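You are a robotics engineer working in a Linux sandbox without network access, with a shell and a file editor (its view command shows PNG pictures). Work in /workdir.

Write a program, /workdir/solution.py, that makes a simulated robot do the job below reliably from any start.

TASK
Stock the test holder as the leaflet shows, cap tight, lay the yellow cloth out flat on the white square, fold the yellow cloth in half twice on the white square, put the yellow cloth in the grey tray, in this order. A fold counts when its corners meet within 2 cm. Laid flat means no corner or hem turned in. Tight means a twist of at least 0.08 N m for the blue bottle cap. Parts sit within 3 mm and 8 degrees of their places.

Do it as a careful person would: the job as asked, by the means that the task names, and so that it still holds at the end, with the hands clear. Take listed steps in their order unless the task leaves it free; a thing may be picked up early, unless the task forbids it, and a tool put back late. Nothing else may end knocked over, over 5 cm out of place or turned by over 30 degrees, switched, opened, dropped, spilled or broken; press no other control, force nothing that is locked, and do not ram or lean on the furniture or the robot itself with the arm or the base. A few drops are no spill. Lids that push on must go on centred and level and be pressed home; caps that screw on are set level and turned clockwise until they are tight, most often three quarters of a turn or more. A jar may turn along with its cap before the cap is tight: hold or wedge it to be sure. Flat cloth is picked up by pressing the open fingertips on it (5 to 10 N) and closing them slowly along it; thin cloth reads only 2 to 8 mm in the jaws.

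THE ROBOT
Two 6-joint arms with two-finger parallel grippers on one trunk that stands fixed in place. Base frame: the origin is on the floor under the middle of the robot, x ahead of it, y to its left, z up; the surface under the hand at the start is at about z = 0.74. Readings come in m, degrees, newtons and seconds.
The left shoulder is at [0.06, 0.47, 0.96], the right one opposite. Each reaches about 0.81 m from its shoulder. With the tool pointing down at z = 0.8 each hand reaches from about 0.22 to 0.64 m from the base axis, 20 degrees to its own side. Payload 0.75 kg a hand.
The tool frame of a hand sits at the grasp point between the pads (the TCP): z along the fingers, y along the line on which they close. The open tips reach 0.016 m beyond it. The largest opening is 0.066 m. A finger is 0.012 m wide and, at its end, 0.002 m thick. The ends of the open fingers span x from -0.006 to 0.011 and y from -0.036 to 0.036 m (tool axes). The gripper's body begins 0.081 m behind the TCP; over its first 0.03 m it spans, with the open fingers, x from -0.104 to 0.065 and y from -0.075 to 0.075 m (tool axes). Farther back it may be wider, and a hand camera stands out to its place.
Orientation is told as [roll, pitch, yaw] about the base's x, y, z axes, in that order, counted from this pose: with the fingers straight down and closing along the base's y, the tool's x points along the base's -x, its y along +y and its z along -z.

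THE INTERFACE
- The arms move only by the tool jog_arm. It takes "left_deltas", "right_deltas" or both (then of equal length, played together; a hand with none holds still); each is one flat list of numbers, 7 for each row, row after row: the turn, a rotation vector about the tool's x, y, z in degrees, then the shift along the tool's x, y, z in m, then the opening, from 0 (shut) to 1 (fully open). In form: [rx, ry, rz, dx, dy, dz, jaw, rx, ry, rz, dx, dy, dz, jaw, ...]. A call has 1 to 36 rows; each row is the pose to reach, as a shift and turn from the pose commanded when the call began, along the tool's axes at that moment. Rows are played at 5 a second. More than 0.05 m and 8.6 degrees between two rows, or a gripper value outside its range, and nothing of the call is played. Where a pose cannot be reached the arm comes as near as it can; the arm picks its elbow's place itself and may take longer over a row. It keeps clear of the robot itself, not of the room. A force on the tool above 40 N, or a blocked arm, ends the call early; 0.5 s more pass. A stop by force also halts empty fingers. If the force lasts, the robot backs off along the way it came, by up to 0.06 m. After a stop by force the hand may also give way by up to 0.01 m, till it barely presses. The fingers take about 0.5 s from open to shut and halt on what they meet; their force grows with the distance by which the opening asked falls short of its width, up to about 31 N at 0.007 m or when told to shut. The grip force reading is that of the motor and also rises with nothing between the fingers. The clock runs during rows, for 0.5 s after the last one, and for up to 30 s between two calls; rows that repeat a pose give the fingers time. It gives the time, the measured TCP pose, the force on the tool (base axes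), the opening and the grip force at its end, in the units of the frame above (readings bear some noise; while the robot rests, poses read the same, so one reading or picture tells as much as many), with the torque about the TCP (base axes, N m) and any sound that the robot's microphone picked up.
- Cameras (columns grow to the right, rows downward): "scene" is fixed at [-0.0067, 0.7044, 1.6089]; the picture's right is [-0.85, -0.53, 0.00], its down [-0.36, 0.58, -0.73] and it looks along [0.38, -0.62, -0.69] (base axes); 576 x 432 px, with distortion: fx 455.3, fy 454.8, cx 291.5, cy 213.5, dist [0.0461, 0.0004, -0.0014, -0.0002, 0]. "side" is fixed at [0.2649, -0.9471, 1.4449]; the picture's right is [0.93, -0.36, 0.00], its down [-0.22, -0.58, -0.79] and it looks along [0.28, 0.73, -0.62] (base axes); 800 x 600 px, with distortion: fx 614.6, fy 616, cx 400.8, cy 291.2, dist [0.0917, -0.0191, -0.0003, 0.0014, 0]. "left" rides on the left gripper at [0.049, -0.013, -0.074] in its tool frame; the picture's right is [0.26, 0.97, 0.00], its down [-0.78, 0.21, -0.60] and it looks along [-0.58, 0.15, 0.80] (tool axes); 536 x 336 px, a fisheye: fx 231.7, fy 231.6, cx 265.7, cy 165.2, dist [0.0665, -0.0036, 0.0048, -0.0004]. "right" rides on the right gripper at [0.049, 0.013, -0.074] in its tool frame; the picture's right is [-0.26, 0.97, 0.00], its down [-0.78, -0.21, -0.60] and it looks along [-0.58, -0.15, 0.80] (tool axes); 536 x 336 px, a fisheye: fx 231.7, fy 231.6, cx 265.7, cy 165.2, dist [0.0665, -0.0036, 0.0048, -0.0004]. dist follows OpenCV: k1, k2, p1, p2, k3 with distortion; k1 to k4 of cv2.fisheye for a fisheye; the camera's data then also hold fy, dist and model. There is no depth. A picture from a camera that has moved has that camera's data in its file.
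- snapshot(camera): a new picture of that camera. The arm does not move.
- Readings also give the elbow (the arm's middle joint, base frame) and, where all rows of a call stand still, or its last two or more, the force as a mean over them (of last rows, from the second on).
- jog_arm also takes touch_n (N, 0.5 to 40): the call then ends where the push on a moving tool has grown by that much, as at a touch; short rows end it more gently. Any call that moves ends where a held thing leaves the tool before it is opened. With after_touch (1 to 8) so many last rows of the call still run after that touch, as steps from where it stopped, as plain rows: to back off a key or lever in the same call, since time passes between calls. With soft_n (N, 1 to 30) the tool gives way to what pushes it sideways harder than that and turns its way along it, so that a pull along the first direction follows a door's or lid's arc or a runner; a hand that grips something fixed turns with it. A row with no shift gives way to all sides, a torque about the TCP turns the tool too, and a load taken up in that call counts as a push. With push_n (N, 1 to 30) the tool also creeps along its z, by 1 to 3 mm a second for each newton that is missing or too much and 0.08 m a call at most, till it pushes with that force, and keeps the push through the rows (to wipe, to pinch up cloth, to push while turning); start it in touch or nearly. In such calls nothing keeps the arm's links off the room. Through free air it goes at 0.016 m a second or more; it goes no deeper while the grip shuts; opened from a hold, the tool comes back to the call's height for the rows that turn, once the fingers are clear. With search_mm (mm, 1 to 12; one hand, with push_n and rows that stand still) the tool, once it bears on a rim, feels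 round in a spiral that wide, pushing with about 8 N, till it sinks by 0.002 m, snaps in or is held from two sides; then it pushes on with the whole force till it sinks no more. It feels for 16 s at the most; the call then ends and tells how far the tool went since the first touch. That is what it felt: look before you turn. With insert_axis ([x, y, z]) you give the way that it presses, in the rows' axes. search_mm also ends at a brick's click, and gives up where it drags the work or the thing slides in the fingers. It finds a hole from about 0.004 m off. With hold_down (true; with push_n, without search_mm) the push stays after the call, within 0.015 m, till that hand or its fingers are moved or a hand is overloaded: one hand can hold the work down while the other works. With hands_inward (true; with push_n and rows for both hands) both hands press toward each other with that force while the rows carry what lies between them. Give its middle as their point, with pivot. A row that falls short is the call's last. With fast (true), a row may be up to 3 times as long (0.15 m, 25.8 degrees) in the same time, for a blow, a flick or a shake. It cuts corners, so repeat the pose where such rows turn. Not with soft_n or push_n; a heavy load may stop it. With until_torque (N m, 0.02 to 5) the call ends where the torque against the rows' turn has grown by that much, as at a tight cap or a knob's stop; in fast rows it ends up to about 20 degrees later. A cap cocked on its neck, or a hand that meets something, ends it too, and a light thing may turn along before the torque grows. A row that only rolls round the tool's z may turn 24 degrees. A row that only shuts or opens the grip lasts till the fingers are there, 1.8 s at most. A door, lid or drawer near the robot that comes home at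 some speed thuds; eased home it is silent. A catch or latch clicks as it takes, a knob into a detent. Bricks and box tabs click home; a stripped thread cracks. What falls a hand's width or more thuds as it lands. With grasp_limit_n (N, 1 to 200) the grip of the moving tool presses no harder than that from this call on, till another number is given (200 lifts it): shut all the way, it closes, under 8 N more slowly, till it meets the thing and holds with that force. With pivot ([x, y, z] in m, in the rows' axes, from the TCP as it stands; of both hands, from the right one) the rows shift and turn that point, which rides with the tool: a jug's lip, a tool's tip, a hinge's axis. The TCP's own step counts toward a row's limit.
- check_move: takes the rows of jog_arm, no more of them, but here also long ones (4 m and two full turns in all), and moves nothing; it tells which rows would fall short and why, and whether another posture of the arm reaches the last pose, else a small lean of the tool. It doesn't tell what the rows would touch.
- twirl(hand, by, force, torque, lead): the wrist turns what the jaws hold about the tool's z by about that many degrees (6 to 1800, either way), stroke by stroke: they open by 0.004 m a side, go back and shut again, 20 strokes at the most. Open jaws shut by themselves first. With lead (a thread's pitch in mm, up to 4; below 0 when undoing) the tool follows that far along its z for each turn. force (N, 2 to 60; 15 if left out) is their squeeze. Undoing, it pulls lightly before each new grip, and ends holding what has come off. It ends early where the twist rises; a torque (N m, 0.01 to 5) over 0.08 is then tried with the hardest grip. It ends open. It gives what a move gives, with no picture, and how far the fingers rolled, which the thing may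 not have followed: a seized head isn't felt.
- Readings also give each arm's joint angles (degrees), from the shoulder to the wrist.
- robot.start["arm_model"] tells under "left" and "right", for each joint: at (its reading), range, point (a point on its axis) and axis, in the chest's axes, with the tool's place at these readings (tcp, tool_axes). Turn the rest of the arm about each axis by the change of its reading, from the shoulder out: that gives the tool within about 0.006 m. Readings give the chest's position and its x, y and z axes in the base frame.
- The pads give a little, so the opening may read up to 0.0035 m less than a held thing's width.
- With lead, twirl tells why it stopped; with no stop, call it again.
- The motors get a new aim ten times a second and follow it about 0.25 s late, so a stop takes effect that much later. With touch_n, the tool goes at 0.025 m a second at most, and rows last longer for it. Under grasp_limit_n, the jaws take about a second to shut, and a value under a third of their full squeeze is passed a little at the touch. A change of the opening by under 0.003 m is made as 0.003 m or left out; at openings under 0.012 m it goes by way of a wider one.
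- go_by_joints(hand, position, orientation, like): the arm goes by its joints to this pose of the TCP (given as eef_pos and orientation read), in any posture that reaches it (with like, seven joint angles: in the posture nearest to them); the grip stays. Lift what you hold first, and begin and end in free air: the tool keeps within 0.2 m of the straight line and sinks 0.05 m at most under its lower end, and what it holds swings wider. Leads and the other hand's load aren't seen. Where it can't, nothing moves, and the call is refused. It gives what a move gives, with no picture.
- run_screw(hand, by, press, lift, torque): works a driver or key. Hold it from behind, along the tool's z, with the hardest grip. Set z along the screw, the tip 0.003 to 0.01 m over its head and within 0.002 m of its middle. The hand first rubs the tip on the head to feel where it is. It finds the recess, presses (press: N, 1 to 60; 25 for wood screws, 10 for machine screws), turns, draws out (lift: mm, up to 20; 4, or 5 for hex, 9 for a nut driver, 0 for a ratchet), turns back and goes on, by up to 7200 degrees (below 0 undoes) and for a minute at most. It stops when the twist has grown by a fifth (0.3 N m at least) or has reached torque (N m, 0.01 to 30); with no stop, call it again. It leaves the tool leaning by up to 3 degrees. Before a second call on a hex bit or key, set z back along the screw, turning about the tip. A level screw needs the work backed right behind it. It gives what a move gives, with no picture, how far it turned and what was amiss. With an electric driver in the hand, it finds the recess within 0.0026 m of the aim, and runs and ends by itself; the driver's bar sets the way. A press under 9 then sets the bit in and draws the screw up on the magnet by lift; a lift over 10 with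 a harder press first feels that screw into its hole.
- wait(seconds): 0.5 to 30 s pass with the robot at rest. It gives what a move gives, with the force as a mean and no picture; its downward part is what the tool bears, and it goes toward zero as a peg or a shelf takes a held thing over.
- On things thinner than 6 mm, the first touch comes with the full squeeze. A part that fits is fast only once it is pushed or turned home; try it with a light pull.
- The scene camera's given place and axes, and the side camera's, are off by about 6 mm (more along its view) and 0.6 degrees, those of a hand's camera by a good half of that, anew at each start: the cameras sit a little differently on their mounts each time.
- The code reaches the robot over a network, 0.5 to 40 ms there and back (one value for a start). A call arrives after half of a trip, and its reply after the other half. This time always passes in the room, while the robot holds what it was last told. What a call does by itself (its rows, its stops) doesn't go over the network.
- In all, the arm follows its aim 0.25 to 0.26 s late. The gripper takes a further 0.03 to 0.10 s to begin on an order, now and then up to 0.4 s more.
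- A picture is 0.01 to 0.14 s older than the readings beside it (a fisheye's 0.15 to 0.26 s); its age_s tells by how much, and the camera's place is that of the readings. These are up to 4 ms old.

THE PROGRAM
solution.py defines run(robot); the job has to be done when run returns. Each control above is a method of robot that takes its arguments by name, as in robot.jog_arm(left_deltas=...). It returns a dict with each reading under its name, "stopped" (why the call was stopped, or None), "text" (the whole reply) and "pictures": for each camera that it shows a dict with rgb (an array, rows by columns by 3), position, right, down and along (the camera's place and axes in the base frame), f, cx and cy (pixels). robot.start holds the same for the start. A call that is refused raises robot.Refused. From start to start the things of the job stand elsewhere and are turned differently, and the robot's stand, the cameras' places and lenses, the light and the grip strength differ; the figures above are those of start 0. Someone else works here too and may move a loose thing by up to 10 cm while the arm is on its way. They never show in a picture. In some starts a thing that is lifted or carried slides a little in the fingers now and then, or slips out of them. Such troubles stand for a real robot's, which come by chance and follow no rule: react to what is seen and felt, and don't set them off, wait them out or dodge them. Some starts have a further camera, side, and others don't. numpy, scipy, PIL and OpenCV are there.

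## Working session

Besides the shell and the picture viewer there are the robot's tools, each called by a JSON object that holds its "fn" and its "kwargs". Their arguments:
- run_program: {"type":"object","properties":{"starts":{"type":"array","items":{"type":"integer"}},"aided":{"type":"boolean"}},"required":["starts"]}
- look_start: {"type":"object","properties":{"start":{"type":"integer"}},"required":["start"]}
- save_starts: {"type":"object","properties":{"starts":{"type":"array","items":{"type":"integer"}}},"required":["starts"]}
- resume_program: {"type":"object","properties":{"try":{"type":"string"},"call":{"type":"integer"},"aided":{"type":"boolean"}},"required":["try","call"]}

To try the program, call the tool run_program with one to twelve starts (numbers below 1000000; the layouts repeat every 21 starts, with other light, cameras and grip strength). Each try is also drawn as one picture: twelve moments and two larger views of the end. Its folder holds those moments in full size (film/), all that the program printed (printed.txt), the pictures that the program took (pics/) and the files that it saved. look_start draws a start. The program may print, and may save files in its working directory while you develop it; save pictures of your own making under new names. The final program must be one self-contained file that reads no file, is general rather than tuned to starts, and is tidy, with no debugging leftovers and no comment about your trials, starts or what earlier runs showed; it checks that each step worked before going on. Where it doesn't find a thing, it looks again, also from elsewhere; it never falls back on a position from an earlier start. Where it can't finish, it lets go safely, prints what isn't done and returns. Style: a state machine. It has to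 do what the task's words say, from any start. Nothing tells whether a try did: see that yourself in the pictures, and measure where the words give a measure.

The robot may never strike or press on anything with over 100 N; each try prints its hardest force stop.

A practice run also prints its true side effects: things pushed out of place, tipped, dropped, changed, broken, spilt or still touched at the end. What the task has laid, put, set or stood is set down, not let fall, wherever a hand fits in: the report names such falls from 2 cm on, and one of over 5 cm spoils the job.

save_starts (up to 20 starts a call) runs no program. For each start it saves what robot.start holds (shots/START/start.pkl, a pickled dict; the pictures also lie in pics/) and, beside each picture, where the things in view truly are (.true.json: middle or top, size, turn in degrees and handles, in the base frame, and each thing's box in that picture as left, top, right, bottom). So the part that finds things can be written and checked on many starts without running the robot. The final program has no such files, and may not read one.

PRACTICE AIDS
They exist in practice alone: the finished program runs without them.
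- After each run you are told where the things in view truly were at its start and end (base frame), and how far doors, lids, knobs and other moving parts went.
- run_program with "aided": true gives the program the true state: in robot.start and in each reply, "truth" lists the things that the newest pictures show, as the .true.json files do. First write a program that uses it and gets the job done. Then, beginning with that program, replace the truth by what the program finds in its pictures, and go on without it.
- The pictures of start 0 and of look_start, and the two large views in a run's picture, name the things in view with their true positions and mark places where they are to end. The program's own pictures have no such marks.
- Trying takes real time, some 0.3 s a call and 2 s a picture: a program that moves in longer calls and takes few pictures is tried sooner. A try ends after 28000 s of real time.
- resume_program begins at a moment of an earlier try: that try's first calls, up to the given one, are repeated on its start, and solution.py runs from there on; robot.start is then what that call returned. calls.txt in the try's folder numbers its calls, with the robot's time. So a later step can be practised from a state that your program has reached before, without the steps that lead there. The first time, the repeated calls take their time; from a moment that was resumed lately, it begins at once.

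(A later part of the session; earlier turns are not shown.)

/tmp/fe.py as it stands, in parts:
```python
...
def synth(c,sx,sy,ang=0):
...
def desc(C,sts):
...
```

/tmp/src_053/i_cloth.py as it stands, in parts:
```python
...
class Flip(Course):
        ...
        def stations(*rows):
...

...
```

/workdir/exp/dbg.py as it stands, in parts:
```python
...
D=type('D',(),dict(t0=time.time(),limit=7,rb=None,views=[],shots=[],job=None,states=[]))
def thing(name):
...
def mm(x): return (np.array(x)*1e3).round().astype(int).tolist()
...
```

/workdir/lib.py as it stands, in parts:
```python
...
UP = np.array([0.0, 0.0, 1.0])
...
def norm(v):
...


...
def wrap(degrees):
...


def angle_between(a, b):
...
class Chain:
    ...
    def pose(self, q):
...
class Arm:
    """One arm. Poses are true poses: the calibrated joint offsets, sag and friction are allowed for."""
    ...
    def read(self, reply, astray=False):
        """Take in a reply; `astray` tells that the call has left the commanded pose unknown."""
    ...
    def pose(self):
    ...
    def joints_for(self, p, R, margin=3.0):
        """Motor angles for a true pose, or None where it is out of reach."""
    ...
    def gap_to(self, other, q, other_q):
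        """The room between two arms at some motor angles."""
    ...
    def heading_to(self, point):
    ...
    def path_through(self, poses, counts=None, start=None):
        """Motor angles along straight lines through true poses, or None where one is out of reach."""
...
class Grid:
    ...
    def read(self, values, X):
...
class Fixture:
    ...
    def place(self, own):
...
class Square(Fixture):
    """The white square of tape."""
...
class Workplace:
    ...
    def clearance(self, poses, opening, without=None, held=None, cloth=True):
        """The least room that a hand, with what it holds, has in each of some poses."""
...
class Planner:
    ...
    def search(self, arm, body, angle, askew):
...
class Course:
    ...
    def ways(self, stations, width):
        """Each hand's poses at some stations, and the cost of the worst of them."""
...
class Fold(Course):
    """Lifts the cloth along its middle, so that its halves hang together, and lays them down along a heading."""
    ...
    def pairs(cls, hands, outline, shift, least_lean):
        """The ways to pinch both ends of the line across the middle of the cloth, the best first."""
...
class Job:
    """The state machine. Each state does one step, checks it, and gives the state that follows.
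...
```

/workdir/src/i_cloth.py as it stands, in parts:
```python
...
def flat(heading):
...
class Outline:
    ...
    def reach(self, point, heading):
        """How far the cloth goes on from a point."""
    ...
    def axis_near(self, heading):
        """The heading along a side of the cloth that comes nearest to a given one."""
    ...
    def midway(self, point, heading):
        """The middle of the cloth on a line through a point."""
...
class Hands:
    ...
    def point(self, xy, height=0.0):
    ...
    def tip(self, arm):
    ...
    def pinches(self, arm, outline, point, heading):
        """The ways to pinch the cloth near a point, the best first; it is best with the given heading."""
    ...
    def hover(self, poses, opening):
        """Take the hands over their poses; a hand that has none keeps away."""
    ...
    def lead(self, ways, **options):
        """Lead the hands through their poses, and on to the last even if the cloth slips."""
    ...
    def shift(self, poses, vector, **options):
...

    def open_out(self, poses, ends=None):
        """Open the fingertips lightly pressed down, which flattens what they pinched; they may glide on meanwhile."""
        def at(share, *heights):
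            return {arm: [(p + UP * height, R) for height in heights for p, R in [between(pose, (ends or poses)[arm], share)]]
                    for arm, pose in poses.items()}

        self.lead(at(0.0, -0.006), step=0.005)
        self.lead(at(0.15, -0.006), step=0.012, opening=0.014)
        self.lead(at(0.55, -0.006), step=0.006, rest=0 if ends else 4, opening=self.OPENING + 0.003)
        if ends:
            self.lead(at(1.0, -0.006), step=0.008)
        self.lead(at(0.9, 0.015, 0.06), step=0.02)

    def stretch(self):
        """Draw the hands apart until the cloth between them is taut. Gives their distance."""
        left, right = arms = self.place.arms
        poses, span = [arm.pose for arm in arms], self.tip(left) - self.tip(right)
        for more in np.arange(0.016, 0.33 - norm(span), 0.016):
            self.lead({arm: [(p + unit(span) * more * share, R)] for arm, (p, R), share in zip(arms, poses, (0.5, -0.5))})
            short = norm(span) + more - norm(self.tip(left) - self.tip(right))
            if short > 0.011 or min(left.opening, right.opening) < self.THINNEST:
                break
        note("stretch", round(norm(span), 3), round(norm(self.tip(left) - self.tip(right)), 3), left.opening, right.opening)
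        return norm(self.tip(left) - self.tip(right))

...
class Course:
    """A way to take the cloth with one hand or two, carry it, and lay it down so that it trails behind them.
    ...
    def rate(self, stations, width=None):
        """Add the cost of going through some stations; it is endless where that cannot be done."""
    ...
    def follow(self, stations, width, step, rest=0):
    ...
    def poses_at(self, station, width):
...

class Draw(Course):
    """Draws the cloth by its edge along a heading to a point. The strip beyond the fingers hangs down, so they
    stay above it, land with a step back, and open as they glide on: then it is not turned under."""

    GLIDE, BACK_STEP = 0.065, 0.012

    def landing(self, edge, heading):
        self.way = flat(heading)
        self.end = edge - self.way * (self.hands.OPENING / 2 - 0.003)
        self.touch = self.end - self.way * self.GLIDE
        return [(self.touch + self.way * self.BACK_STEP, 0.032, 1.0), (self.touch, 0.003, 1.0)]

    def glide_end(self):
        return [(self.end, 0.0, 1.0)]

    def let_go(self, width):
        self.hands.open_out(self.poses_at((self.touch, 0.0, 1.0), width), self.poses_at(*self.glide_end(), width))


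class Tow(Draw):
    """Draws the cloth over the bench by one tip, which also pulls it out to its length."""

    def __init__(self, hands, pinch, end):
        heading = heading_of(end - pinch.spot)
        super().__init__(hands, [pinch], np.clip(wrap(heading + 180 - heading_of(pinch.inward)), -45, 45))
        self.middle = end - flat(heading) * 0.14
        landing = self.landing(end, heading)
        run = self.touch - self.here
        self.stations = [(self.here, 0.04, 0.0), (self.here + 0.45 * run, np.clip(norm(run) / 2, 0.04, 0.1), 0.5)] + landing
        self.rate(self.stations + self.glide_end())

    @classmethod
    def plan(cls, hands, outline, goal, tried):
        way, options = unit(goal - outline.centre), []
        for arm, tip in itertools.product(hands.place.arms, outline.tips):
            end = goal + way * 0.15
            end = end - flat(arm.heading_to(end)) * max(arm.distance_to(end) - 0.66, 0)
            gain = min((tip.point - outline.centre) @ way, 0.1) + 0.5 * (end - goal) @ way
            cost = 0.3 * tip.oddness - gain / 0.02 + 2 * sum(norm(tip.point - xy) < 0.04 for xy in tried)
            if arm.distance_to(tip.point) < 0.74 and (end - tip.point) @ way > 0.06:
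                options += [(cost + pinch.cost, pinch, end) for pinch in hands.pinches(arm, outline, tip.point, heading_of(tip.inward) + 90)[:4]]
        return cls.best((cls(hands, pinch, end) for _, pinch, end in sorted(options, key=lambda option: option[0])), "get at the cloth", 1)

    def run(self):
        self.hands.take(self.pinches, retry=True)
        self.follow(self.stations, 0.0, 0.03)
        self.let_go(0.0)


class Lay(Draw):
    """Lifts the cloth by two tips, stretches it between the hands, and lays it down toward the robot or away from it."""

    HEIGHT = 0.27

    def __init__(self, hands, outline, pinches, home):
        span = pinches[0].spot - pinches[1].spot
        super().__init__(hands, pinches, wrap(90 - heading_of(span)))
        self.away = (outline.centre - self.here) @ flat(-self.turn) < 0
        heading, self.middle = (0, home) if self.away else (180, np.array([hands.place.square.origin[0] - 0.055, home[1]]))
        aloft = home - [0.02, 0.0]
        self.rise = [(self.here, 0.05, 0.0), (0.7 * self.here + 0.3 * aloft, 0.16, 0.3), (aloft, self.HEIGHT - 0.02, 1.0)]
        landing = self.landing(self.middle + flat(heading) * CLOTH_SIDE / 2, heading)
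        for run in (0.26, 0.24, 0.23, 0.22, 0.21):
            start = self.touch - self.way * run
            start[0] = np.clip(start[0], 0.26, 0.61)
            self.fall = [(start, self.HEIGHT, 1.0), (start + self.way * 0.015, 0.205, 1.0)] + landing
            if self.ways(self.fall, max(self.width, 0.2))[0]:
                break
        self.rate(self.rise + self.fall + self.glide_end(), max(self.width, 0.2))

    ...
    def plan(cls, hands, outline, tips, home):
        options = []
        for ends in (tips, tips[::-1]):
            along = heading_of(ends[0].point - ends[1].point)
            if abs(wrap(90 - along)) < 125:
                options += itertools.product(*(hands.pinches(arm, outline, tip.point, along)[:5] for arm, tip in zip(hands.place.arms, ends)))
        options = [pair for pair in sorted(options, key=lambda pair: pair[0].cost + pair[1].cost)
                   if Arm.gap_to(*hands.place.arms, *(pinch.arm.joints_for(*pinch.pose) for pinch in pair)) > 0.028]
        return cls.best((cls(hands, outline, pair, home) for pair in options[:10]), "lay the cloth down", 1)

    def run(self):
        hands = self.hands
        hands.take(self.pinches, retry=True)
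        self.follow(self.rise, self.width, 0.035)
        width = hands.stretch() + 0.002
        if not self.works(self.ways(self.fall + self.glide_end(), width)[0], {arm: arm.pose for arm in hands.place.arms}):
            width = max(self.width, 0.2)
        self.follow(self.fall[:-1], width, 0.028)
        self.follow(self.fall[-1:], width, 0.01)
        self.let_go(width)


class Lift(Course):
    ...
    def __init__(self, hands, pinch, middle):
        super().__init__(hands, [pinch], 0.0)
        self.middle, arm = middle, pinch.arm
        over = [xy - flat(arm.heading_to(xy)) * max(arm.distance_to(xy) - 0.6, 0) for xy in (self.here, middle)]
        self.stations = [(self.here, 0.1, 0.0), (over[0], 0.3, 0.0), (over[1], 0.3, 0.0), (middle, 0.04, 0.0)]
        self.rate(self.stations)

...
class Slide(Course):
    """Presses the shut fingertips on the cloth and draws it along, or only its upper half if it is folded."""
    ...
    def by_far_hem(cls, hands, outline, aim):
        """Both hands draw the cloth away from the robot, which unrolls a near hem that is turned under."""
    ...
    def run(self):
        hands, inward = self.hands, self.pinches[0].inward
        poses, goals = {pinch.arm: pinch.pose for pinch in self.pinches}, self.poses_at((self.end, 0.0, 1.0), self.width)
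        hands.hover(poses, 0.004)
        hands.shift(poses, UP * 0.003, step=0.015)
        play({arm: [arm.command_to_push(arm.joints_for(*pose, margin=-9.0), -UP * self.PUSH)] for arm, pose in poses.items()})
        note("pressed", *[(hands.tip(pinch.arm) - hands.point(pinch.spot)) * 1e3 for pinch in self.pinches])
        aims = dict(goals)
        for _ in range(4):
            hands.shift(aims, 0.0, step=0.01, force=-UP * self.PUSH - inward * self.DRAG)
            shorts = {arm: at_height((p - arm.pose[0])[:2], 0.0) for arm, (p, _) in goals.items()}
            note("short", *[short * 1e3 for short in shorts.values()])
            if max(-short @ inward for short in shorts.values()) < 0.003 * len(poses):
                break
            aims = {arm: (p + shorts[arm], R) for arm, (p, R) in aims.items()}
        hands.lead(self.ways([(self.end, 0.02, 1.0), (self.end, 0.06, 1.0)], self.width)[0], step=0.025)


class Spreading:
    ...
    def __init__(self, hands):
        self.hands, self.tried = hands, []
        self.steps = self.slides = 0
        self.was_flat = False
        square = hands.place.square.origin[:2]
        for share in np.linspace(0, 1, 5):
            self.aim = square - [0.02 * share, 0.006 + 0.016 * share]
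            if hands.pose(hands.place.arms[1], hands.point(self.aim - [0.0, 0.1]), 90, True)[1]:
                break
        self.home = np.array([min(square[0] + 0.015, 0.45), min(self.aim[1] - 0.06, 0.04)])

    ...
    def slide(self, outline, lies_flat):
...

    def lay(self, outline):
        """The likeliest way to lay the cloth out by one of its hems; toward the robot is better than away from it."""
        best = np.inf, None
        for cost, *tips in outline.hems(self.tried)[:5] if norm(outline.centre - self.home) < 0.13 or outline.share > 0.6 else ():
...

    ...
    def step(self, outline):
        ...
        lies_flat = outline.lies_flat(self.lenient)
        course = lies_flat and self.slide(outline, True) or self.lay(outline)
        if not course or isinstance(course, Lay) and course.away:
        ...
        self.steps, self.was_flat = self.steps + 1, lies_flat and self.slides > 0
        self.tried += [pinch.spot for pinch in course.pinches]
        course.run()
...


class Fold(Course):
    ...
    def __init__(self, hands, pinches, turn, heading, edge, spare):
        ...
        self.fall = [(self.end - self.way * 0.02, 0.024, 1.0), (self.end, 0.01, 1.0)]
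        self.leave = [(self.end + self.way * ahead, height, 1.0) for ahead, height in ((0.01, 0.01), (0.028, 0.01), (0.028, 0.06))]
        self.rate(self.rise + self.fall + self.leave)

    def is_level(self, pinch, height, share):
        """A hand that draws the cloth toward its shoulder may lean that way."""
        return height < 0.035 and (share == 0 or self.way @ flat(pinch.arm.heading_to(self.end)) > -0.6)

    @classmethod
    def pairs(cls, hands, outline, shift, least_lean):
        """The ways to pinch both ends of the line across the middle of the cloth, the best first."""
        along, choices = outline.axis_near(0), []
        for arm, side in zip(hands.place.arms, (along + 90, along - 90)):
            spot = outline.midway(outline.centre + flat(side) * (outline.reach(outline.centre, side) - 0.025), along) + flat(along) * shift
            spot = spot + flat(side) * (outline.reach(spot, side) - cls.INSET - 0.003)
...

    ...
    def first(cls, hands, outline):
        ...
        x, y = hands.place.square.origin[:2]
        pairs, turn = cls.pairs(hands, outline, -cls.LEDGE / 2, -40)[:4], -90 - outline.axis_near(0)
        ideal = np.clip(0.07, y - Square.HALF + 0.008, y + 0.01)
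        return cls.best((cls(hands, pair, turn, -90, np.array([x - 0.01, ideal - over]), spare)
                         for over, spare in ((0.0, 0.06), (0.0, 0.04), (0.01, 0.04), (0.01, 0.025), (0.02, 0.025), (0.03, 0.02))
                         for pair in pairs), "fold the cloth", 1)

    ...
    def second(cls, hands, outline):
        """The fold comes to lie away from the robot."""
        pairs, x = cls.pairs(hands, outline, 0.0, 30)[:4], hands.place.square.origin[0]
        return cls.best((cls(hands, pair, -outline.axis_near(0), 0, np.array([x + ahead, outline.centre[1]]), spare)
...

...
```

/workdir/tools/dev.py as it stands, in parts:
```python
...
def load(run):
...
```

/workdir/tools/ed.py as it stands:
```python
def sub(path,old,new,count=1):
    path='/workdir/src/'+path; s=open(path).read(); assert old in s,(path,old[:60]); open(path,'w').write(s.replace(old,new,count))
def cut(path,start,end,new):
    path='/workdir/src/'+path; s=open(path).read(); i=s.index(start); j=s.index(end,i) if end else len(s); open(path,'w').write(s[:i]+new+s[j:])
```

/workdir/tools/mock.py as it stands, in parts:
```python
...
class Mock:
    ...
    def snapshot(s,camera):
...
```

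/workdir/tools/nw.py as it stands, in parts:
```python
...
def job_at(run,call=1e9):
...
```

```bash
cd /workdir && cat > /tmp/fe2.py <<'E'
exec(open('/tmp/fe.py').read().split('for run in')[0])
def why(C,stations):
    print('  pinch',[(round(p.cost,1),round(wrap(p.heading)),p.pose and round(angle_between(p.pose[1][:,2],-UP))) for p in C.pinches])
    prev={p.arm:p.pose for p in C.pinches}
    for st in [(C.here,0.001,0.0)]+stations:
        w=C.ways([st],C.width)[0]
        if not w: print('   no pose',st); continue
        qs=[a.joints_for(*w[a][0]) for a in w]
        print('  ',desc(C,[st]),round(st[1],3),'clear',[round(W.clearance(x,.046,cloth=False).min()*1e3) for x in w.values()],'gap',len(qs)>1 and round(Arm.gap_to(*w,*qs)*1e3),'path',[a.path_through(w[a],start=prev[a]) is not None for a in w],[np.degrees(q[5]).round() for q in qs]); prev={a:w[a][0] for a in w}
J=job_at('045_start20'); W=J.place; H=J.hands; W.heap[:]=0; W.loose=[]
O=synth(np.array([.43,.135]),.258,.134); P=Fold.pairs(H,O,0,30)[0]; C=Fold(H,P,0,0,np.array([.46,.135]),.06); why(C,C.rise+C.fall+C.leave)
J=job_at('045_start2'); W=J.place; H=J.hands; W.heap[:]=0; W.loose=[]
O=synth(J.spreading.aim,.258,.258)
for P in Fold.pairs(H,O,0,-40)[:2]: C=Fold(H,P,-90,-90,np.array([.475,.07]),.06); why(C,C.rise+C.fall+C.leave)
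E
python3 /tmp/fe2.py
```

```text
  pinch [(inf, -90, None), (np.float64(0.4), 90, 31)]
   l[430 192]l31h-90 r[430  76]l31h90 0.001 clear [-13, 50] gap 21 path [True, True] [np.float64(-109.0), np.float64(-56.0)]
   l[430 192]l31h-90 r[430  76]l31h90 0.03 clear [16, 79] gap 21 path [True, True] [np.float64(-104.0), np.float64(-54.0)]
   l[430 192]l32h-37 r[430  76]l32h56 0.132 clear [92, 92] gap -20 path [True, True] [np.float64(-52.0), np.float64(-35.0)]
   l[275 193]l32h-52 r[275  77]l32h69 0.132 clear [92, 92] gap 4 path [True, True] [np.float64(-37.0), np.float64(-22.0)]
   l[417 193]l31h-90 r[417  77]l31h90 0.024 clear [9, 73] gap 21 path [True, True] [np.float64(-107.0), np.float64(-55.0)]
   l[437 193]l31h-90 r[437  77]l31h90 0.01 clear [-5, 59] gap 21 path [True, True] [np.float64(-107.0), np.float64(-55.0)]
   l[447 193]l31h-90 r[447  77]l33h90 0.01 clear [-4, 56] gap 26 path [True, True] [np.float64(-106.0), np.float64(-58.0)]
   l[465 193]l31h-90 r[465  77]l39h90 0.01 clear [-4, 45] gap 41 path [True, True] [np.float64(-104.0), np.float64(-66.0)]
   l[465 193]l31h-34 r[465  77]l31h53 0.06 clear [73, 92] gap -29 path [True, True] [np.float64(-54.0), np.float64(-37.0)]
  pinch [(np.float64(0.2), -90, 7), (np.float64(0.2), 90, 17)]
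   l[492 212]l7h-90 r[492 -28]l17h90 0.001 clear [40, 72] gap 51 path [True, True] [np.float64(-63.0), np.float64(-56.0)]
   l[492 212]l7h-90 r[492 -28]l17h90 0.03 clear [69, 92] gap 51 path [True, True] [np.float64(-63.0), np.float64(-56.0)]
   l[492 212]l16h-31 r[492 -28]l16h46 0.132 clear [92, 92] gap 40 path [True, True] [np.float64(-56.0), np.float64(-46.0)]
   l[526 239]l16h-26 r[452  10]l16h51 0.132 clear [92, 92] gap 38 path [True, True] [np.float64(-78.0), np.float64(-23.0)]
   l[556 254]l16h-24 r[415  60]l20h56 0.132 clear [92, 92] gap 41 path [True, True] [np.float64(-99.0), np.float64(0.0)]
   l[579 260]l16h-22 r[385 119]l30h61 0.132 clear [92, 92] gap 56 path [True, True] [np.float64(-119.0), np.float64(23.0)]
   l[593 259]l16h-22 r[364 185]l44h65 0.132 clear [92, 92] gap 72 path [True, True] [np.float64(-137.0), np.float64(45.0)]
   l[595 255]l16h-22 r[355 255]l60h68 0.132 clear [92, 92] gap 76 path [True, True] [np.float64(-155.0), np.float64(65.0)]
   l[595 113]l21h0 r[355 113]l21h63 0.024 clear [88, 81] gap -14 path [True, True] [np.float64(-132.0), np.float64(61.0)]
   l[595  93]l25h0 r[355  93]l17h62 0.01 clear [64, 74] gap -23 path [True, True] [np.float64(-127.0), np.float64(60.0)]
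   l[595  83]l29h0 r[355  83]l15h62 0.01 clear [53, 78] gap -25 path [True, True] [np.float64(-122.0), np.float64(60.0)]
   l[595  65]l33h0 r[355  65]l15h61 0.01 clear [43, 78] gap -20 path [True, True] [np.float64(-117.0), np.float64(59.0)]
   l[595  65]l25h-37 r[355  65]l15h61 0.06 clear [92, 92] gap 1 path [True, True] [np.float64(-140.0), np.float64(59.0)]
  pinch [(np.float64(0.3), 90, 11), (np.float64(0.2), 90, 17)]
   l[492 212]l11h-90 r[492 -28]l17h90 0.001 clear [24, 72] gap 104 path [True, True] [np.float64(110.0), np.float64(-56.0)]
   l[492 212]l11h-90 r[492 -28]l17h90 0.03 clear [53, 92] gap 104 path [True, True] [np.float64(111.0), np.float64(-56.0)]
   l[492 212]l16h-31 r[492 -28]l16h46 0.132 clear [92, 92] gap 85 path [True, True] [np.float64(123.0), np.float64(-46.0)]
   l[526 239]l16h-26 r[452  10]l16h51 0.132 clear [92, 92] gap 86 path [True, True] [np.float64(101.0), np.float64(-23.0)]
   l[556 254]l16h-24 r[415  60]l20h56 0.132 clear [92, 92] gap 93 path [True, True] [np.float64(80.0), np.float64(0.0)]
   l[579 260]l16h-22 r[385 119]l30h61 0.132 clear [92, 92] gap 108 path [True, True] [np.float64(60.0), np.float64(23.0)]
   l[593 259]l16h-22 r[364 185]l44h65 0.132 clear [92, 92] gap 118 path [True, True] [np.float64(42.0), np.float64(45.0)]
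   l[595 255]l16h-22 r[355 255]l60h68 0.132 clear [92, 92] gap 110 path [True, True] [np.float64(25.0), np.float64(65.0)]
   l[595 113]l23h0 r[355 113]l21h63 0.024 clear [86, 81] gap 30 path [True, True] [np.float64(49.0), np.float64(61.0)]
   l[595  93]l27h0 r[355  93]l17h62 0.01 clear [66, 74] gap 11 path [True, True] [np.float64(54.0), np.float64(60.0)]
   l[595  83]l29h0 r[355  83]l15h62 0.01 clear [62, 78] gap 2 path [True, True] [np.float64(56.0), np.float64(60.0)]
   l[595  65]l35h0 r[355  65]l15h61 0.01 clear [52, 78] gap -18 path [True, True] [np.float64(64.0), np.float64(59.0)]
   l[595  65]l27h-37 r[355  65]l15h61 0.06 clear [92, 92] gap 50 path [True, True] [np.float64(40.0), np.float64(59.0)]
```

```bash
cd /workdir && python3 - <<'E'
import sys; sys.path.insert(0,'tools')
from ed import *
f='i_cloth.py'
sub(f,'''        """A hand that draws the cloth toward its shoulder may lean that way."""
        return height < 0.035 and (share == 0 or self.way @ flat(pinch.arm.heading_to(self.end)) > -0.6)''','''        """Hands that are close together lean apart all the way; one that draws the cloth toward its shoulder may lean that way."""
        return self.width < 0.18 or height < 0.035 and (share == 0 or self.way @ flat(pinch.arm.heading_to(self.end)) > -0.6)''')
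sub(f,'shift, least_lean):','shift, least_leans):')
sub(f,'for arm, side in zip(hands.place.arms, (along + 90, along - 90)):\n            spot = outline.midway(outline.centre + flat(side) * (outline.reach(outline.centre, side) - 0.025), along) + flat(along) * shift','for arm, side, least_lean in zip(hands.place.arms, (along + 90, along - 90), least_leans):\n            spot = outline.midway(outline.centre + flat(side) * (outline.reach(outline.centre, side) - 0.025), along) + flat(along) * shift')
sub(f,'-cls.LEDGE / 2, -40)','-cls.LEDGE / 2, (-40, 32))')
sub(f,'outline, 0.0, 30)','outline, 0.0, (14, 44))')
sub(f,'np.array([x - 0.01, ideal - over])','np.array([min(x - 0.005, 0.468), ideal - over])')
sub(f,'np.clip(0.07, y - Square.HALF + 0.008, y + 0.01)','np.clip(0.05, y - Square.HALF + 0.008, y)')
E
python3 tools/build.py dev; python3 /tmp/fe.py 045_start0 045_start2 045_start1 045_start15 045_start11 045_start16 045_start20 045_start8
```

```text
== 045_start0 sq [0.48 0.04] aim [0.48 0.04] tray [ 0.4  -0.49] 9
   the hands find no way to fold the cloth
== 045_start2 sq [0.49 0.1 ] aim [0.49 0.09] tray [ 0.42 -0.45] 6
   the hands find no way to fold the cloth
== 045_start1 sq [0.44 0.28] aim [0.42 0.26] tray [ 0.36 -0.23] 1
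 F1 5.0 3.3 [-90, 82] over 12 l[554 273]l16h-22 r[314 273]l62h71 | l[554 118]l15h0 r[314 118]l33h67
 F2 3.1 1.0 l[434 246]l15h-90 r[434 130]l47h82 | l[274 246]l16h-90 r[274 130]l46h82 | l[444 246]l15h-90 r[444 130]l49h82
 S 2.6 0.2 80 end facing -125 [[416, 100], [431, 27], [439, -41], [434, -107], [410, -172], [357, -237]] r[409 138]l39h80 | r[ 313 -277]l1h180
== 045_start15 sq [0.43 0.29] aim [0.41 0.27] tray [ 0.37 -0.24] -6
 F1 5.4 3.3 [-90, 82] over 12 l[548 277]l16h-22 r[308 277]l64h72 | l[548 122]l15h0 r[308 122]l33h67
 F2 3.1 1.0 l[428 250]l15h-90 r[428 134]l47h82 | l[268 250]l16h-90 r[268 134]l46h82 | l[438 250]l15h-90 r[438 134]l47h82
 S 2.6 0.2 80 end facing -128 [[410, 103], [428, 26], [441, -47], [440, -118], [417, -184], [362, -246]] r[403 142]l39h80 | r[ 314 -280]l1h-3
== 045_start11 sq [0.44 0.19] aim [0.44 0.19] tray [ 0.36 -0.34] 2
 F1 2.7 0.8 [90, 90] over -8 l[551 235]l16h-26 r[311 235]l50h70 | l[551  45]l29h0 r[311  45]l33h64
 F2 2.2 0.2 l[432 174]l15h-90 r[432  58]l45h90 | l[281 174]l16h-90 r[281  58]l46h90 | l[471 174]l15h-90 r[471  58]l45h90
 S 1.8 0.3 90 end facing -126 [[441, 21], [452, -56], [455, -130], [444, -203], [414, -275], [359, -345]] r[434  60]l25h90 | r[ 315 -386]l1h-171
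== 045_start16 sq [0.44 0.14] aim [0.44 0.13] tray [ 0.37 -0.38] 4
 F1 2.8 0.8 [90, 90] over -64 l[558 235]l16h-25 r[318 235]l50h70 | l[558  45]l29h0 r[318  45]l33h63
 F2 2.2 0.2 l[438 174]l15h-90 r[438  58]l45h90 | l[288 174]l16h-90 r[288  58]l46h90 | l[478 174]l15h-90 r[478  58]l45h90
 S 2.0 0.2 90 end facing -125 [[449, 20], [459, -62], [462, -146], [450, -229], [420, -311], [366, -389]] r[442  60]l27h90 | r[ 323 -431]l3h-170
== 045_start20 sq [0.44 0.1 ] aim [0.44 0.09] tray [ 0.35 -0.41] 4
 F1 2.8 0.8 [90, 90] over -105 l[553 235]l16h-26 r[313 235]l50h70 | l[553  45]l29h0 r[313  45]l33h64
 F2 2.2 0.2 l[432 174]l15h-90 r[432  58]l45h90 | l[283 174]l16h-90 r[283  58]l46h90 | l[473 174]l15h-90 r[473  58]l45h90
 S 1.9 0.2 90 end facing -125 [[443, 19], [452, -67], [453, -159], [439, -251], [407, -340], [352, -422]] r[436  60]l25h90 | r[ 308 -465]l3h-170
== 045_start8 sq [0.44 0.18] aim [0.44 0.18] tray [ 0.37 -0.34] 0
 F1 2.8 0.8 [90, 90] over -15 l[555 235]l16h-25 r[315 235]l50h70 | l[555  45]l29h0 r[315  45]l33h64
 F2 2.3 0.2 l[436 174]l15h-90 r[436  58]l45h90 | l[285 174]l16h-90 r[285  58]l46h90 | l[475 174]l15h-90 r[475  58]l45h90
 S 1.9 0.3 90 end facing -127 [[445, 21], [457, -58], [460, -135], [450, -210], [420, -283], [364, -353]] r[438  60]l27h90 | r[ 319 -393]l3h-172
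```

```bash
cd /workdir && cat > /tmp/fe3.py <<'E'
exec(open('/tmp/fe2.py').read().split("J=job_at")[0])
J=job_at('045_start0'); W=J.place; H=J.hands; W.heap[:]=0; W.loose=[]
O=synth(J.spreading.aim,.258,.258)
for lean,e in ((32,[.468,.04]),(42,[.468,.04]),(42,[.46,.055])):
  for P in Fold.pairs(H,O,0,(-40,lean))[:2]:
    if wrap(P[0].heading)>0: C=Fold(H,P,-90,-90,np.array(e),.06); why(C,C.rise[-1:]+C.fall+C.leave)
E
python3 /tmp/fe3.py | cut -c1-130
```

```text
  pinch [(np.float64(0.3), 90, 13), (np.float64(0.6), 90, 33)]
   l[480 156]l13h-90 r[480 -84]l33h90 0.001 clear [20, 47] gap 149 path [True, True] [np.float64(115.0), np.float64(-91.0)]
   l[588 225]l16h-25 r[348 225]l50h67 0.132 clear [92, 92] gap 98 path [True, True] [np.float64(28.0), np.float64(64.0)]
   l[588  83]l27h0 r[348  83]l33h62 0.024 clear [80, 58] gap 46 path [True, True] [np.float64(54.0), np.float64(59.0)]
   l[588  63]l33h0 r[348  63]l33h62 0.01 clear [56, 45] gap 29 path [True, True] [np.float64(62.0), np.float64(58.0)]
   l[588  53]l35h0 r[348  53]l33h61 0.01 clear [52, 45] gap 23 path [True, True] [np.float64(65.0), np.float64(57.0)]
   l[588  35]l43h0 r[348  35]l33h60 0.01 clear [38, 45] gap 0 path [True, True] [np.float64(76.0), np.float64(56.0)]
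   l[588  35]l31h-39 r[348  35]l33h60 0.06 clear [92, 92] gap 85 path [True, True] [np.float64(42.0), np.float64(57.0)]
  pinch [(np.float64(0.3), 90, 13), (np.float64(1.0), 90, 43)]
   l[480 156]l13h-90 r[480 -84]l43h90 0.001 clear [20, 29] gap 174 path [True, True] [np.float64(115.0), np.float64(-110.0)]
   l[588 225]l16h-25 r[348 225]l50h67 0.132 clear [92, 92] gap 98 path [True, True] [np.float64(28.0), np.float64(64.0)]
   no pose (array([0.47, 0.08]), 0.024, 1.0)
   no pose (array([0.47, 0.06]), 0.01, 1.0)
   no pose (array([0.47, 0.05]), 0.01, 1.0)
   no pose (array([0.47, 0.04]), 0.01, 1.0)
   no pose (array([0.47, 0.04]), 0.06, 1.0)
  pinch [(np.float64(0.3), 90, 13), (np.float64(1.0), 90, 43)]
   l[480 156]l13h-90 r[480 -84]l43h90 0.001 clear [20, 29] gap 174 path [True, True] [np.float64(115.0), np.float64(-110.0)]
   l[580 240]l16h-24 r[340 240]l52h68 0.132 clear [74, 92] gap 99 path [True, True] [np.float64(27.0), np.float64(65.0)]
   no pose (array([0.46, 0.1 ]), 0.024, 1.0)
   no pose (array([0.46, 0.08]), 0.01, 1.0)
   no pose (array([0.46, 0.07]), 0.01, 1.0)
   no pose (array([0.46, 0.05]), 0.01, 1.0)
   no pose (array([0.46, 0.05]), 0.06, 1.0)
```

```bash
cd /workdir && python3 - <<'E'
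import sys; sys.path.insert(0,'tools')
from ed import *
f='i_cloth.py'
sub(f,"((0.0, 0.06), (0.0, 0.04), (0.01, 0.04), (0.01, 0.025), (0.02, 0.025), (0.03, 0.02))","((0.0, 0.06), (-0.012, 0.06), (-0.022, 0.06), (0.0, 0.04), (0.01, 0.04), (0.01, 0.025), (0.02, 0.025), (0.03, 0.02))")
sub(f,"np.array([min(x - 0.005, 0.468), ideal - over])","np.array([min(x - 0.005, 0.465), ideal - over])")
sub(f,"((0.01, 0.01), (0.028, 0.01), (0.028, 0.06))","((0.01, 0.01), (0.024, 0.01), (0.024, 0.06))")
# lay variants
cut(f,'class Draw(Course):','class Tow(Draw):','''class Draw(Course):
    """Draws the cloth by its edge along a heading to a point. The strip beyond the fingers hangs down, so they
    stay above it and land with a step back: then it is not turned under."""

    BACK_STEP = 0.025

    def landing(self, edge, heading):
        self.way = flat(heading)
        self.touch = edge - self.way * self.hands.OPENING / 2
        return [(self.touch + self.way * self.BACK_STEP, 0.03, 1.0), (self.touch, 0.003, 1.0)]

    def let_go(self, width):
        self.hands.open_out(self.poses_at((self.touch, 0.0, 1.0), width))


''')
sub(f,'self.rate(self.stations + self.glide_end())','self.rate(self.stations)')
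sub(f,'self.rate(self.rise + self.fall + self.glide_end(), max','self.rate(self.rise + self.fall, max')
sub(f,'self.ways(self.fall + self.glide_end(), width)','self.ways(self.fall, width)')
cut(f,'    def open_out(self, poses, ends=None):','    def stretch(self):','''    def open_out(self, poses):
        """Open the fingertips lightly pressed down, which flattens what they pinched."""
        self.shift(poses, UP * -0.006, step=0.005)
        self.shift(poses, UP * -0.006, rest=6, opening=self.OPENING + 0.003)
        self.lead({arm: [(p + UP * height, R) for height in (0.015, 0.06)] for arm, (p, R) in poses.items()}, step=0.02)

''')
sub(f,'''    HEIGHT = 0.27
''','''    HEIGHT, ACROSS = 0.27, 0
''')
sub(f,"hands.pinches(arm, outline, tip.point, along)[:5]","hands.pinches(arm, outline, tip.point, along + cls.ACROSS)[:5]")
E
python3 tools/build.py dev; python3 /tmp/fe.py 045_start0 045_start2 046_start23 046_start42; sed -n '/^class Lay/,/def plan/p' src/i_cloth.py; python3 tools/clog.py 048_start26 048_start38 048_start68 | cut -c1-170
```

```text
== 045_start0 sq [0.48 0.04] aim [0.48 0.04] tray [ 0.4  -0.49] 9
 F1 3.1 1.8 [90, 90] over -162 l[585 240]l16h-24 r[345 240]l52h68 | l[585  54]l35h0 r[345  54]l33h61
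 F2 2.9 0.3 l[464 178]l15h-90 r[464  62]l45h82 | l[325 178]l16h-90 r[325  62]l46h82 | l[511 178]l15h-90 r[511  62]l45h82
 S 1.8 0.2 70 end facing -120 [[487, 34], [496, -64], [496, -173], [483, -287], [453, -396], [402, -494]] r[480  76]l35h70 | r[ 363 -543]l1h-5
== 045_start2 sq [0.49 0.1 ] aim [0.49 0.09] tray [ 0.42 -0.45] 6
 F1 2.8 0.8 [90, 90] over -103 l[585 235]l16h-24 r[345 235]l54h68 | l[585  49]l37h0 r[345  49]l33h61
 F2 2.7 0.7 l[464 174]l15h-90 r[464  58]l45h82 | l[333 174]l16h-90 r[333  58]l46h82 | l[509 174]l15h-90 r[509  58]l45h82
 S 2.3 0.2 80 end facing -121 [[484, 25], [497, -67], [504, -166], [498, -267], [473, -364], [423, -453]] r[477  66]l33h80 | r[ 382 -499]l5h4
== 046_start23 sq [0.49 0.1 ] aim [0.49 0.09] tray [ 0.42 -0.45] 6
 F1 2.8 0.8 [90, 90] over -103 l[585 235]l16h-24 r[345 235]l54h68 | l[585  49]l37h0 r[345  49]l33h61
 F2 2.7 0.7 l[464 174]l15h-90 r[464  58]l45h82 | l[332 174]l16h-90 r[332  58]l46h82 | l[508 174]l15h-90 r[508  58]l45h82
 S 2.2 0.2 80 end facing -121 [[484, 25], [497, -67], [503, -166], [497, -267], [472, -364], [422, -453]] r[477  66]l33h80 | r[ 381 -499]l5h4
== 046_start42 sq [0.48 0.04] aim [0.48 0.04] tray [ 0.4  -0.49] 9
 F1 3.1 1.8 [90, 90] over -162 l[585 240]l16h-24 r[345 240]l52h68 | l[585  54]l35h0 r[345  54]l33h61
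 F2 2.3 0.6 l[464 178]l15h-90 r[464  62]l45h90 | l[320 178]l16h-90 r[320  62]l46h90 | l[496 178]l15h-90 r[496  62]l51h90
 S 1.9 0.2 80 end facing -119 [[471, 28], [483, -69], [486, -177], [477, -289], [451, -397], [402, -494]] r[465  70]l31h80 | r[ 363 -543]l1h6
class Lay(Draw):
    """Lifts the cloth by two tips, stretches it between the hands, and lays it down toward the robot or away from it."""

    HEIGHT, ACROSS = 0.27, 0

    def __init__(self, hands, outline, pinches, home):
        span = pinches[0].spot - pinches[1].spot
        super().__init__(hands, pinches, wrap(90 - heading_of(span)))
        self.away = (outline.centre - self.here) @ flat(-self.turn) < 0
        heading, self.middle = (0, home) if self.away else (180, np.array([hands.place.square.origin[0] - 0.055, home[1]]))
        aloft = home - [0.02, 0.0]
        self.rise = [(self.here, 0.05, 0.0), (0.7 * self.here + 0.3 * aloft, 0.16, 0.3), (aloft, self.HEIGHT - 0.02, 1.0)]
        landing = self.landing(self.middle + flat(heading) * CLOTH_SIDE / 2, heading)
        for run in (0.26, 0.24, 0.23, 0.22, 0.21):
            start = self.touch - self.way * run
            start[0] = np.clip(start[0], 0.26, 0.61)
            self.fall = [(start, self.HEIGHT, 1.0), (start + self.way * 0.015, 0.205, 1.0)] + landing
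            if self.ways(self.fall, max(self.width, 0.2))[0]:
                break
        self.rate(self.rise + self.fall, max(self.width, 0.2))

    @classmethod
    def plan(cls, hands, outline, tips, home):
=== 048_start26
71 None 0.31 [395,-153] |T 0.32 top64 > Tow 0.8 t2.8
95 None 0.38 [434,7] |T 0.38 top35 > Lay 1.0 near t3.4,1.9 s0.19
128 None 0.76 [391,21] |T 0.73 top33 > Lay 3.5 near t2.2,1.9 s0.213
163 None 0.98 [398,29] |T 0.95 top19 > Lay 0.5 near t2.2,2.2 s0.243
193 None 0.95 [401,35] |T 0.93 top26 > Lay 2.3 near t2.2,1.9 s0.229
224 None 1.01 [397,6] |T 0.97 top15 > Lay 1.6 near t1.9,2.2 s0.244
255 None 0.94 [414,18] |T 0.92 top20 > Lay 0.6 near t2.2,1.9 s0.238
288 None 1.0 [394,28] |T 0.96 top15 > Lay 2.4 near t1.5,2.2 s0.239
323 None 0.98 [399,0] |T 0.95 top15 > Lay 1.6 near t1.9,2.2 s0.24
361 None 0.89 [396,26] |T 0.87 top27 > Lay 2.4 near t1.5,2.2 s0.232
394 None 0.92 [401,10] |T 0.89 top17 > Lay 2.3 near t1.9,2.2 s0.23
431 None 1.0 [394,16] |T 0.96 top18 [STOPPED] [END 431 768.8]
=== 048_start38
71 None 0.25 [331,-181] |T 0.26 top62 > Tow 0.6 t2.3
95 None 0.57 [431,13] |T 0.56 top37 > Lay 0.6 near t2.1,2.3 s0.232
128 None 1.04 [374,30] |T 1.0 top7 > Lay 2.5 near t1.9,2.1 s0.231
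160 None 0.94 [393,33] |T 0.92 top16 > Lay 0.8 near t2.3,2.3 s0.239
192 0 1.04 [380,28] |T 1.0 top6 > Slide 0.2 pr[0,3,1] sh[0,-2,0]
210 0 1.04 [430,78] |T 1.0 top4 > Fold 0.6 near t2.1,2.1
237 1 0.54 [379,88] 0 [134,134,134] [263,259,261] gaps [3,3,7,4] sq 139 |T 0.53 top6 d[2,4,254,255,258,259] > Flip 0.3 VAR 6n 15.6 length 259 shut0.0112
     released top 35 [-166,87,1] [1,69,1] [-1,71,3] [-7,57,14] max 168 pr[0,-1,4] st[0,3,6]
     stroke l-90 top 25 [-157,83,1] [1,69,1] [-1,71,3] [-6,56,14] max 159 pr[0,-2,3] st[0,3,5]
     stroke l-90 top 26 [-157,83,1] [1,69,1] [-2,72,3] [-8,52,12] max 159
272 None 0.33 [386,46] 0 [127,131,129] [141,155,167] gaps [6,32,14,48] sq 139 |T 0.34 top26 d[5,22,23,153,155,159] [edges [-7. -4. 46.5 0. ]] > Lay 1.0 far t0.0,1.7 t1.9 
319 None 0.35 [388,169] -12 [256,261,225] [79,92,72] gaps [38,54,7,32] sq 185 |T 0.36 top48 > Tow 2.6 t1.9
351 None 0.75 [433,52] |T 0.72 top31 > Lay 0.9 near t2.1,2.5 s0.225
383 None 0.83 [374,30] |T 0.8 top28 > Lay 2.6 near t1.7,2.1 s0.235
426 None 0.99 [381,23] |T 0.95 top13 > Lay 2.4 near t2.3,2.3 s0.23
455 0 1.06 [376,25] |T 1.0 top8 [STOPPED] [END 455 765.7]
=== 048_start68
71 None 0.31 [395,-153] |T 0.32 top64 > Tow 0.6 t2.9
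95 None 0.4 [440,7] |T 0.38 top35 > Lay 2.3 near t2.0,1.8 s0.191
131 None 0.76 [389,36] |T 0.74 top26 > Lay 1.8 near t2.0,2.0 s0.227
167 None 1.04 [385,10] |T 1.0 top9 > Lay 1.6 near t1.6,1.4 s0.249
203 None 0.95 [404,45] |T 0.92 top28 > Lay 2.3 near t1.6,2.0 s0.238
238 None 0.95 [402,6] |T 0.9 top18 > Lay 0.6 near t1.8,2.0 s0.244
270 None 0.97 [385,35] |T 0.93 top15 > Lay 2.9 near t1.8,2.0 s0.22
307 None 0.94 [410,9] |T 0.89 top18 > Lay 0.4 near t2.0,1.8 s0.249
337 None 0.89 [393,26] |T 0.86 top22 > Slide 0.2 pr[1,1,3] sh[3,8,0] sh[3,8,0] sh[-6,-13,0]
357 None 0.95 [433,70] |T 0.91 top17 > Lay 0.6 far t2.0,2.0 s0.233
388 None 0.93 [428,17] |T 0.89 top27 > Lay 0.3 near t1.8,2.0 s0.246
418 None 1.0 [396,20] |T 0.96 top17 > Lay 1.5 near t2.0,2.2 s0.242
451 None 0.9 [390,17] |T 0.87 top16 [STOPPED] [END 451 811.0]
```

```bash
cd /workdir && python3 - <<'E'
import sys; sys.path.insert(0,'tools')
from ed import *
f='i_cloth.py'
sub(f,"        self.was_flat = False\n","        self.was_flat = self.just_laid = False\n")
sub(f,'''    def lay(self, outline):''','''    def pull(self, outline):
        if self.just_laid and outline.share > 0.72 and abs(outline.axis_near(0)) < 20:
            with contextlib.suppress(NoWay):
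                return Slide.by_far_hem(self.hands, outline, self.aim)

    def lay(self, outline):''')
sub(f,"course = lies_flat and self.slide(outline, True) or self.lay(outline)","course = lies_flat and self.slide(outline, True) or self.pull(outline) or self.lay(outline)")
sub(f,"        self.tried += [pinch","        self.just_laid = isinstance(course, Lay) and not course.away\n        self.tried += [pinch")
sub(f,"self.poses_at((self.end, 0.0, 1.0), self.width)\n        hands.hover(poses, 0.004)","self.poses_at((self.end, 0.0, 1.0), self.width * 1.03)\n        hands.hover(poses, 0.004)")
sub(f,"[(self.end, 0.02, 1.0), (self.end, 0.06, 1.0)], self.width)[0], step=0.025)","[(self.end, 0.02, 1.0), (self.end, 0.06, 1.0)], self.width * 1.03)[0], step=0.025)")
E
cat > exp/w0.py <<'E'

# ---- watching the cloth
ST=int(re.search(r'start(\d+)',os.getcwd()).group(1)) if 'start' in os.getcwd() else 0; T0=time.time()
def minutes(): return (time.time()-T0)/60
def rel(label,arms,origin):
    rb=D.rb; t=rb.tag; rb.tag='snap '+label
    for a in arms: rb.snapshot(camera=a.hand)
    rb.tag=t; c=thing('yellow cloth')
    if not c: print('    ',label,'no truth'); return
    C=np.array(c['own_corners']); f=lambda X:str(mm([*(X[:2]-origin),X[2]-.74])).replace(' ','')
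    print('    @',label,len(rb.log)+D.base,*[f'{a.opening*1e3:.1f}' for a in arms],'top',mm(c['top_z']-.74),*[f(x) for x in C],'max',mm(max(norm(x-y) for x in C for y in C)))
def after(cls,name,label,before=None):
    old=getattr(cls,name)
    def new(self,*a,**k):
        if before: before(self,*a)
        r=old(self,*a,**k); l=label(self,*a)
        if l: rel(l,[p.arm for p in self.pinches],np.mean([D.job.hands.tip(p.arm)[:2] for p in self.pinches],0))
        return r
    setattr(cls,name,new)
E
cat > exp/w1.py <<'E'
D.limit=16
def _follow(self,stations,width,step,rest=0):
    if stations is self.rise:
        Course.follow(self,stations[:1],width,step); rel('low',[p.arm for p in self.pinches],self.here); Course.follow(self,stations[1:],width,step,rest)
    else: Course.follow(self,stations,width,step,rest)
Fold.follow=_follow
after(Fold,'follow',lambda s,st,*a:'hang' if st is s.rise else 'down')
after(Stow,'follow',lambda s,st,*a:'carried' if st is s.carry else 'rise' if st is s.rise else None)
def _stop(self): print('SPREAD'); return None
_stop.__name__='spread'; Job.spread=_stop
def _check(self): print('STOWED',minutes()); return None
_check.__name__='check_holder'; Job.check_holder=_check
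def _choose(self): return self.inspect_cloth
_choose.__name__='choose_part'; Job.choose_part=_choose; Job.stocked=property(lambda s:bool(s.place.goals))
E
python3 tools/build.py dev exp/w0.py exp/w1.py; python3 - <<'E'
import pickle
for r in (38,47,80):
    s,S=pickle.load(open(f'/workdir/runs/048_start{r}/states.pkl','rb')); print(r,[(x[0],x[2][:3]) for x in S])
E
cat exp/stop.txt
```

```text
38 [(59, 'cho'), (59, 'ins'), (83, 'ins'), (112, 'ins'), (144, 'ins'), (178, 'ins'), (198, 'ins'), (223, 'ins'), (260, 'ins'), (303, 'ins'), (333, 'ins'), (367, 'ins'), (408, 'ins'), (441, 'ins')]
47 [(59, 'cho'), (59, 'ins'), (84, 'ins'), (115, 'ins'), (149, 'ins'), (183, 'ins'), (215, 'ins'), (246, 'ins'), (267, 'ins'), (289, 'ins'), (324, 'ins'), (343, 'ins'), (374, 'ins'), (398, 'ins'), (422, 'ins'), (449, 'ins')]
80 [(58, 'cho'), (58, 'ins'), (82, 'ins'), (110, 'ins'), (147, 'ins'), (179, 'ins'), (203, 'ins'), (227, 'ins'), (253, 'ins'), (288, 'ins'), (307, 'ins'), (331, 'ins'), (364, 'ins'), (398, 'ins'), (430, 'ins'), (461, 'ins')]
```

{"fn": "resume_program", "kwargs": {"try": "048_start38", "call": 198, "aided": true}}

```text
start 38: the program ran to its end; ended at 391 s after 50 calls; force stops 0; side effects: none; picture: runs/054_start38/film.png
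truly, at the start (base frame, m): cleaner bottle middle [0.572, -0.107, 0.776], turned 79.0 degrees; black loupe middle [0.518, -0.3, 0.755], turned -3.0 degrees; orange brush middle [0.579, -0.196, 0.745], turned -164.0 degrees; green test cell middle [0.571, -0.294, 0.765], turned 42.0 degrees; green test cell middle [0.657, -0.187, 0.765], turned -159.0 degrees; green test cell middle [0.662, -0.395, 0.765], turned -113.0 degrees; blue bottle cap middle [0.62, -0.387, 0.747], turned -159.0 degrees; yellow cloth middle [0.33, -0.18, 0.76], its own corners [[0.309, -0.111, 0.741], [0.261, -0.184, 0.741], [0.305, -0.255, 0.741], [0.412, -0.165, 0.74]], 26% lying open; white square top [0.435, 0.09, 0.74], turned -90.0 degrees; grey tray top [0.341, -0.456, 0.743], turned -91.0 degrees; grey tray middle [0.341, -0.456, 0.751], turned -91.0 degrees; green safe speaker middle [0.347, -0.586, 0.756], turned -90.0 degrees; silver power switch middle [0.305, -0.586, 0.757], turned -90.0 degrees; green safe speaker middle [0.347, -0.622, 0.756], turned -90.0 degrees; silver power switch middle [0.305, -0.622, 0.757], turned -90.0 degrees; white parts board middle [0.325, -0.64, 0.747], turned -90.0 degrees
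truly, at the end (base frame, m): cleaner bottle middle [0.572, -0.107, 0.776], turned 79.0 degrees; black loupe middle [0.518, -0.3, 0.755], turned -3.0 degrees; orange brush middle [0.579, -0.196, 0.745], turned -164.0 degrees; green test cell middle [0.571, -0.294, 0.765], turned 42.0 degrees; green test cell middle [0.657, -0.187, 0.765], turned -159.0 degrees; green test cell middle [0.662, -0.395, 0.765], turned -113.0 degrees; blue bottle cap middle [0.62, -0.387, 0.747], turned -159.0 degrees; yellow cloth middle [0.429, 0.121, 0.741], its own corners [[0.561, 0.177, 0.745], [0.304, 0.183, 0.743], [0.299, 0.182, 0.741], [0.556, 0.175, 0.743]], 53% lying open; white square top [0.435, 0.09, 0.74], turned -90.0 degrees; grey tray top [0.341, -0.456, 0.743], turned -91.0 degrees; blue t-shirt middle [0.505, 0.417, 0.757], its own corners (two of the hem, then the upper outer ends) [[0.349, 0.239, 0.767], [0.602, 0.361, 0.796], [0.644, 0.41, 0.799], [0.304, 0.541, 0.744]], the middle of its top edge [0.587, 0.537, 0.757], 30% lying open
```

```bash
cd /workdir && cut -c1-220 runs/054_start38/out.txt; cat tools/sn.py
```

```text
RESUMED /workdir/runs/048_start38/states.pkl inspect_cloth
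211 339.3 CLOTH 0 1.04  [430, 78] -1 [259, 257, 261] [255, 254, 255] gaps [1, 7, 5, 3] sq 150 tray 662 
    true open 1.0 top 4 d3 [255, 256, 256, 259, 360, 366] dxy [255, 256, 256, 259, 360, 366] z [1, 2, 1, 1]
   Fold 2.9 [('l', [428, 193], 89), ('r', [424, -40], 89)] turn -89 way [ 0. -1.]
      edge [-13.  -13.  -13.  -13.  -12.5]
      edge [-12.  -12.5 -13.  -13.  -12.5]
      took 0.046 [('l', 0.0017), ('r', 0.0019)]
    @ low 226 1.7 1.9 top 41 [-96,128,1] [-102,-130,2] [111,-137,1] [117,118,1] max 336
    @ hang 229 1.5 1.9 top 144 [138,-9,17] [-118,-7,23] [-121,-13,14] [133,-10,23] max 259
    @ down 232 1.5 1.9 top 22 [142,106,5] [-116,111,3] [-121,110,1] [137,103,3] max 263
248 391.3 CLOTH 1 0.52  [422, 123] -1 [263, 260, 261] [127, 123, 129] gaps [3, 2, 0, 5] sq 139 tray 642 
    true open 0.53 top 7 d3 [5, 6, 252, 257, 257, 262] dxy [5, 5, 252, 257, 257, 262] z [5, 3, 1, 3]
the hands find no way to fold the cloth again
SPREAD
END 248 391.3
"""sn.py run cols cam [a:b] [zoom]: the snapshots tagged snap, centred on the left fingertips"""
import sys; sys.path.insert(0,'/workdir/tools')
from nw import *
run,cols,cams=sys.argv[1],int(sys.argv[2]),sys.argv[3]; half=float(sys.argv[5]) if len(sys.argv)>5 else 0.06
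s,log=pickle.load(open(f'/workdir/runs/{run}/log.pkl','rb')); ims=[];L=[]; W=int(min(440,1760/cols)); H=W*3//4; who=sys.argv[6] if len(sys.argv)>6 else 'left'
sn=[(k,kw,r,tag) for k,(nm,kw,r,tag) in enumerate(log) if nm=='snapshot' and tag.startswith('snap') and kw['camera'][0] in cams]
for k,kw,r,tag in eval(f'sn[{sys.argv[4] if len(sys.argv)>4 else ":"}]'):
    p=r['pictures'][kw['camera']]; im=cv2.imdecode(p['rgb'],1)[...,::-1]; who=kw["camera"] if len(sys.argv)<=6 else who; q=[x[2] for x in log[:k+1] if who+'_eef_pos' in x[2]][-1]
    c=np.array(q[who+'_eef_pos'])+from_angles(q[who+'_orientation'])[:,2]*0.016
    X=(c-p['position'])@np.stack([p['right'],p['down'],p['along']],1); u,v=Lens(p).pixels(X); h=half/norm(X)*p['f']; z=W/2/h
    im=cv2.warpAffine(im,np.array([[z,0,W/2-z*u],[0,z,H/2-z*v]]),(W,H),flags=cv2.INTER_CUBIC)
    ims.append(np.ascontiguousarray(im)); L.append(f"{k+1} {kw['camera'][0]} {tag[5:]}")
mont(ims,cols,'/workdir/view/b.png',labels=L)
```

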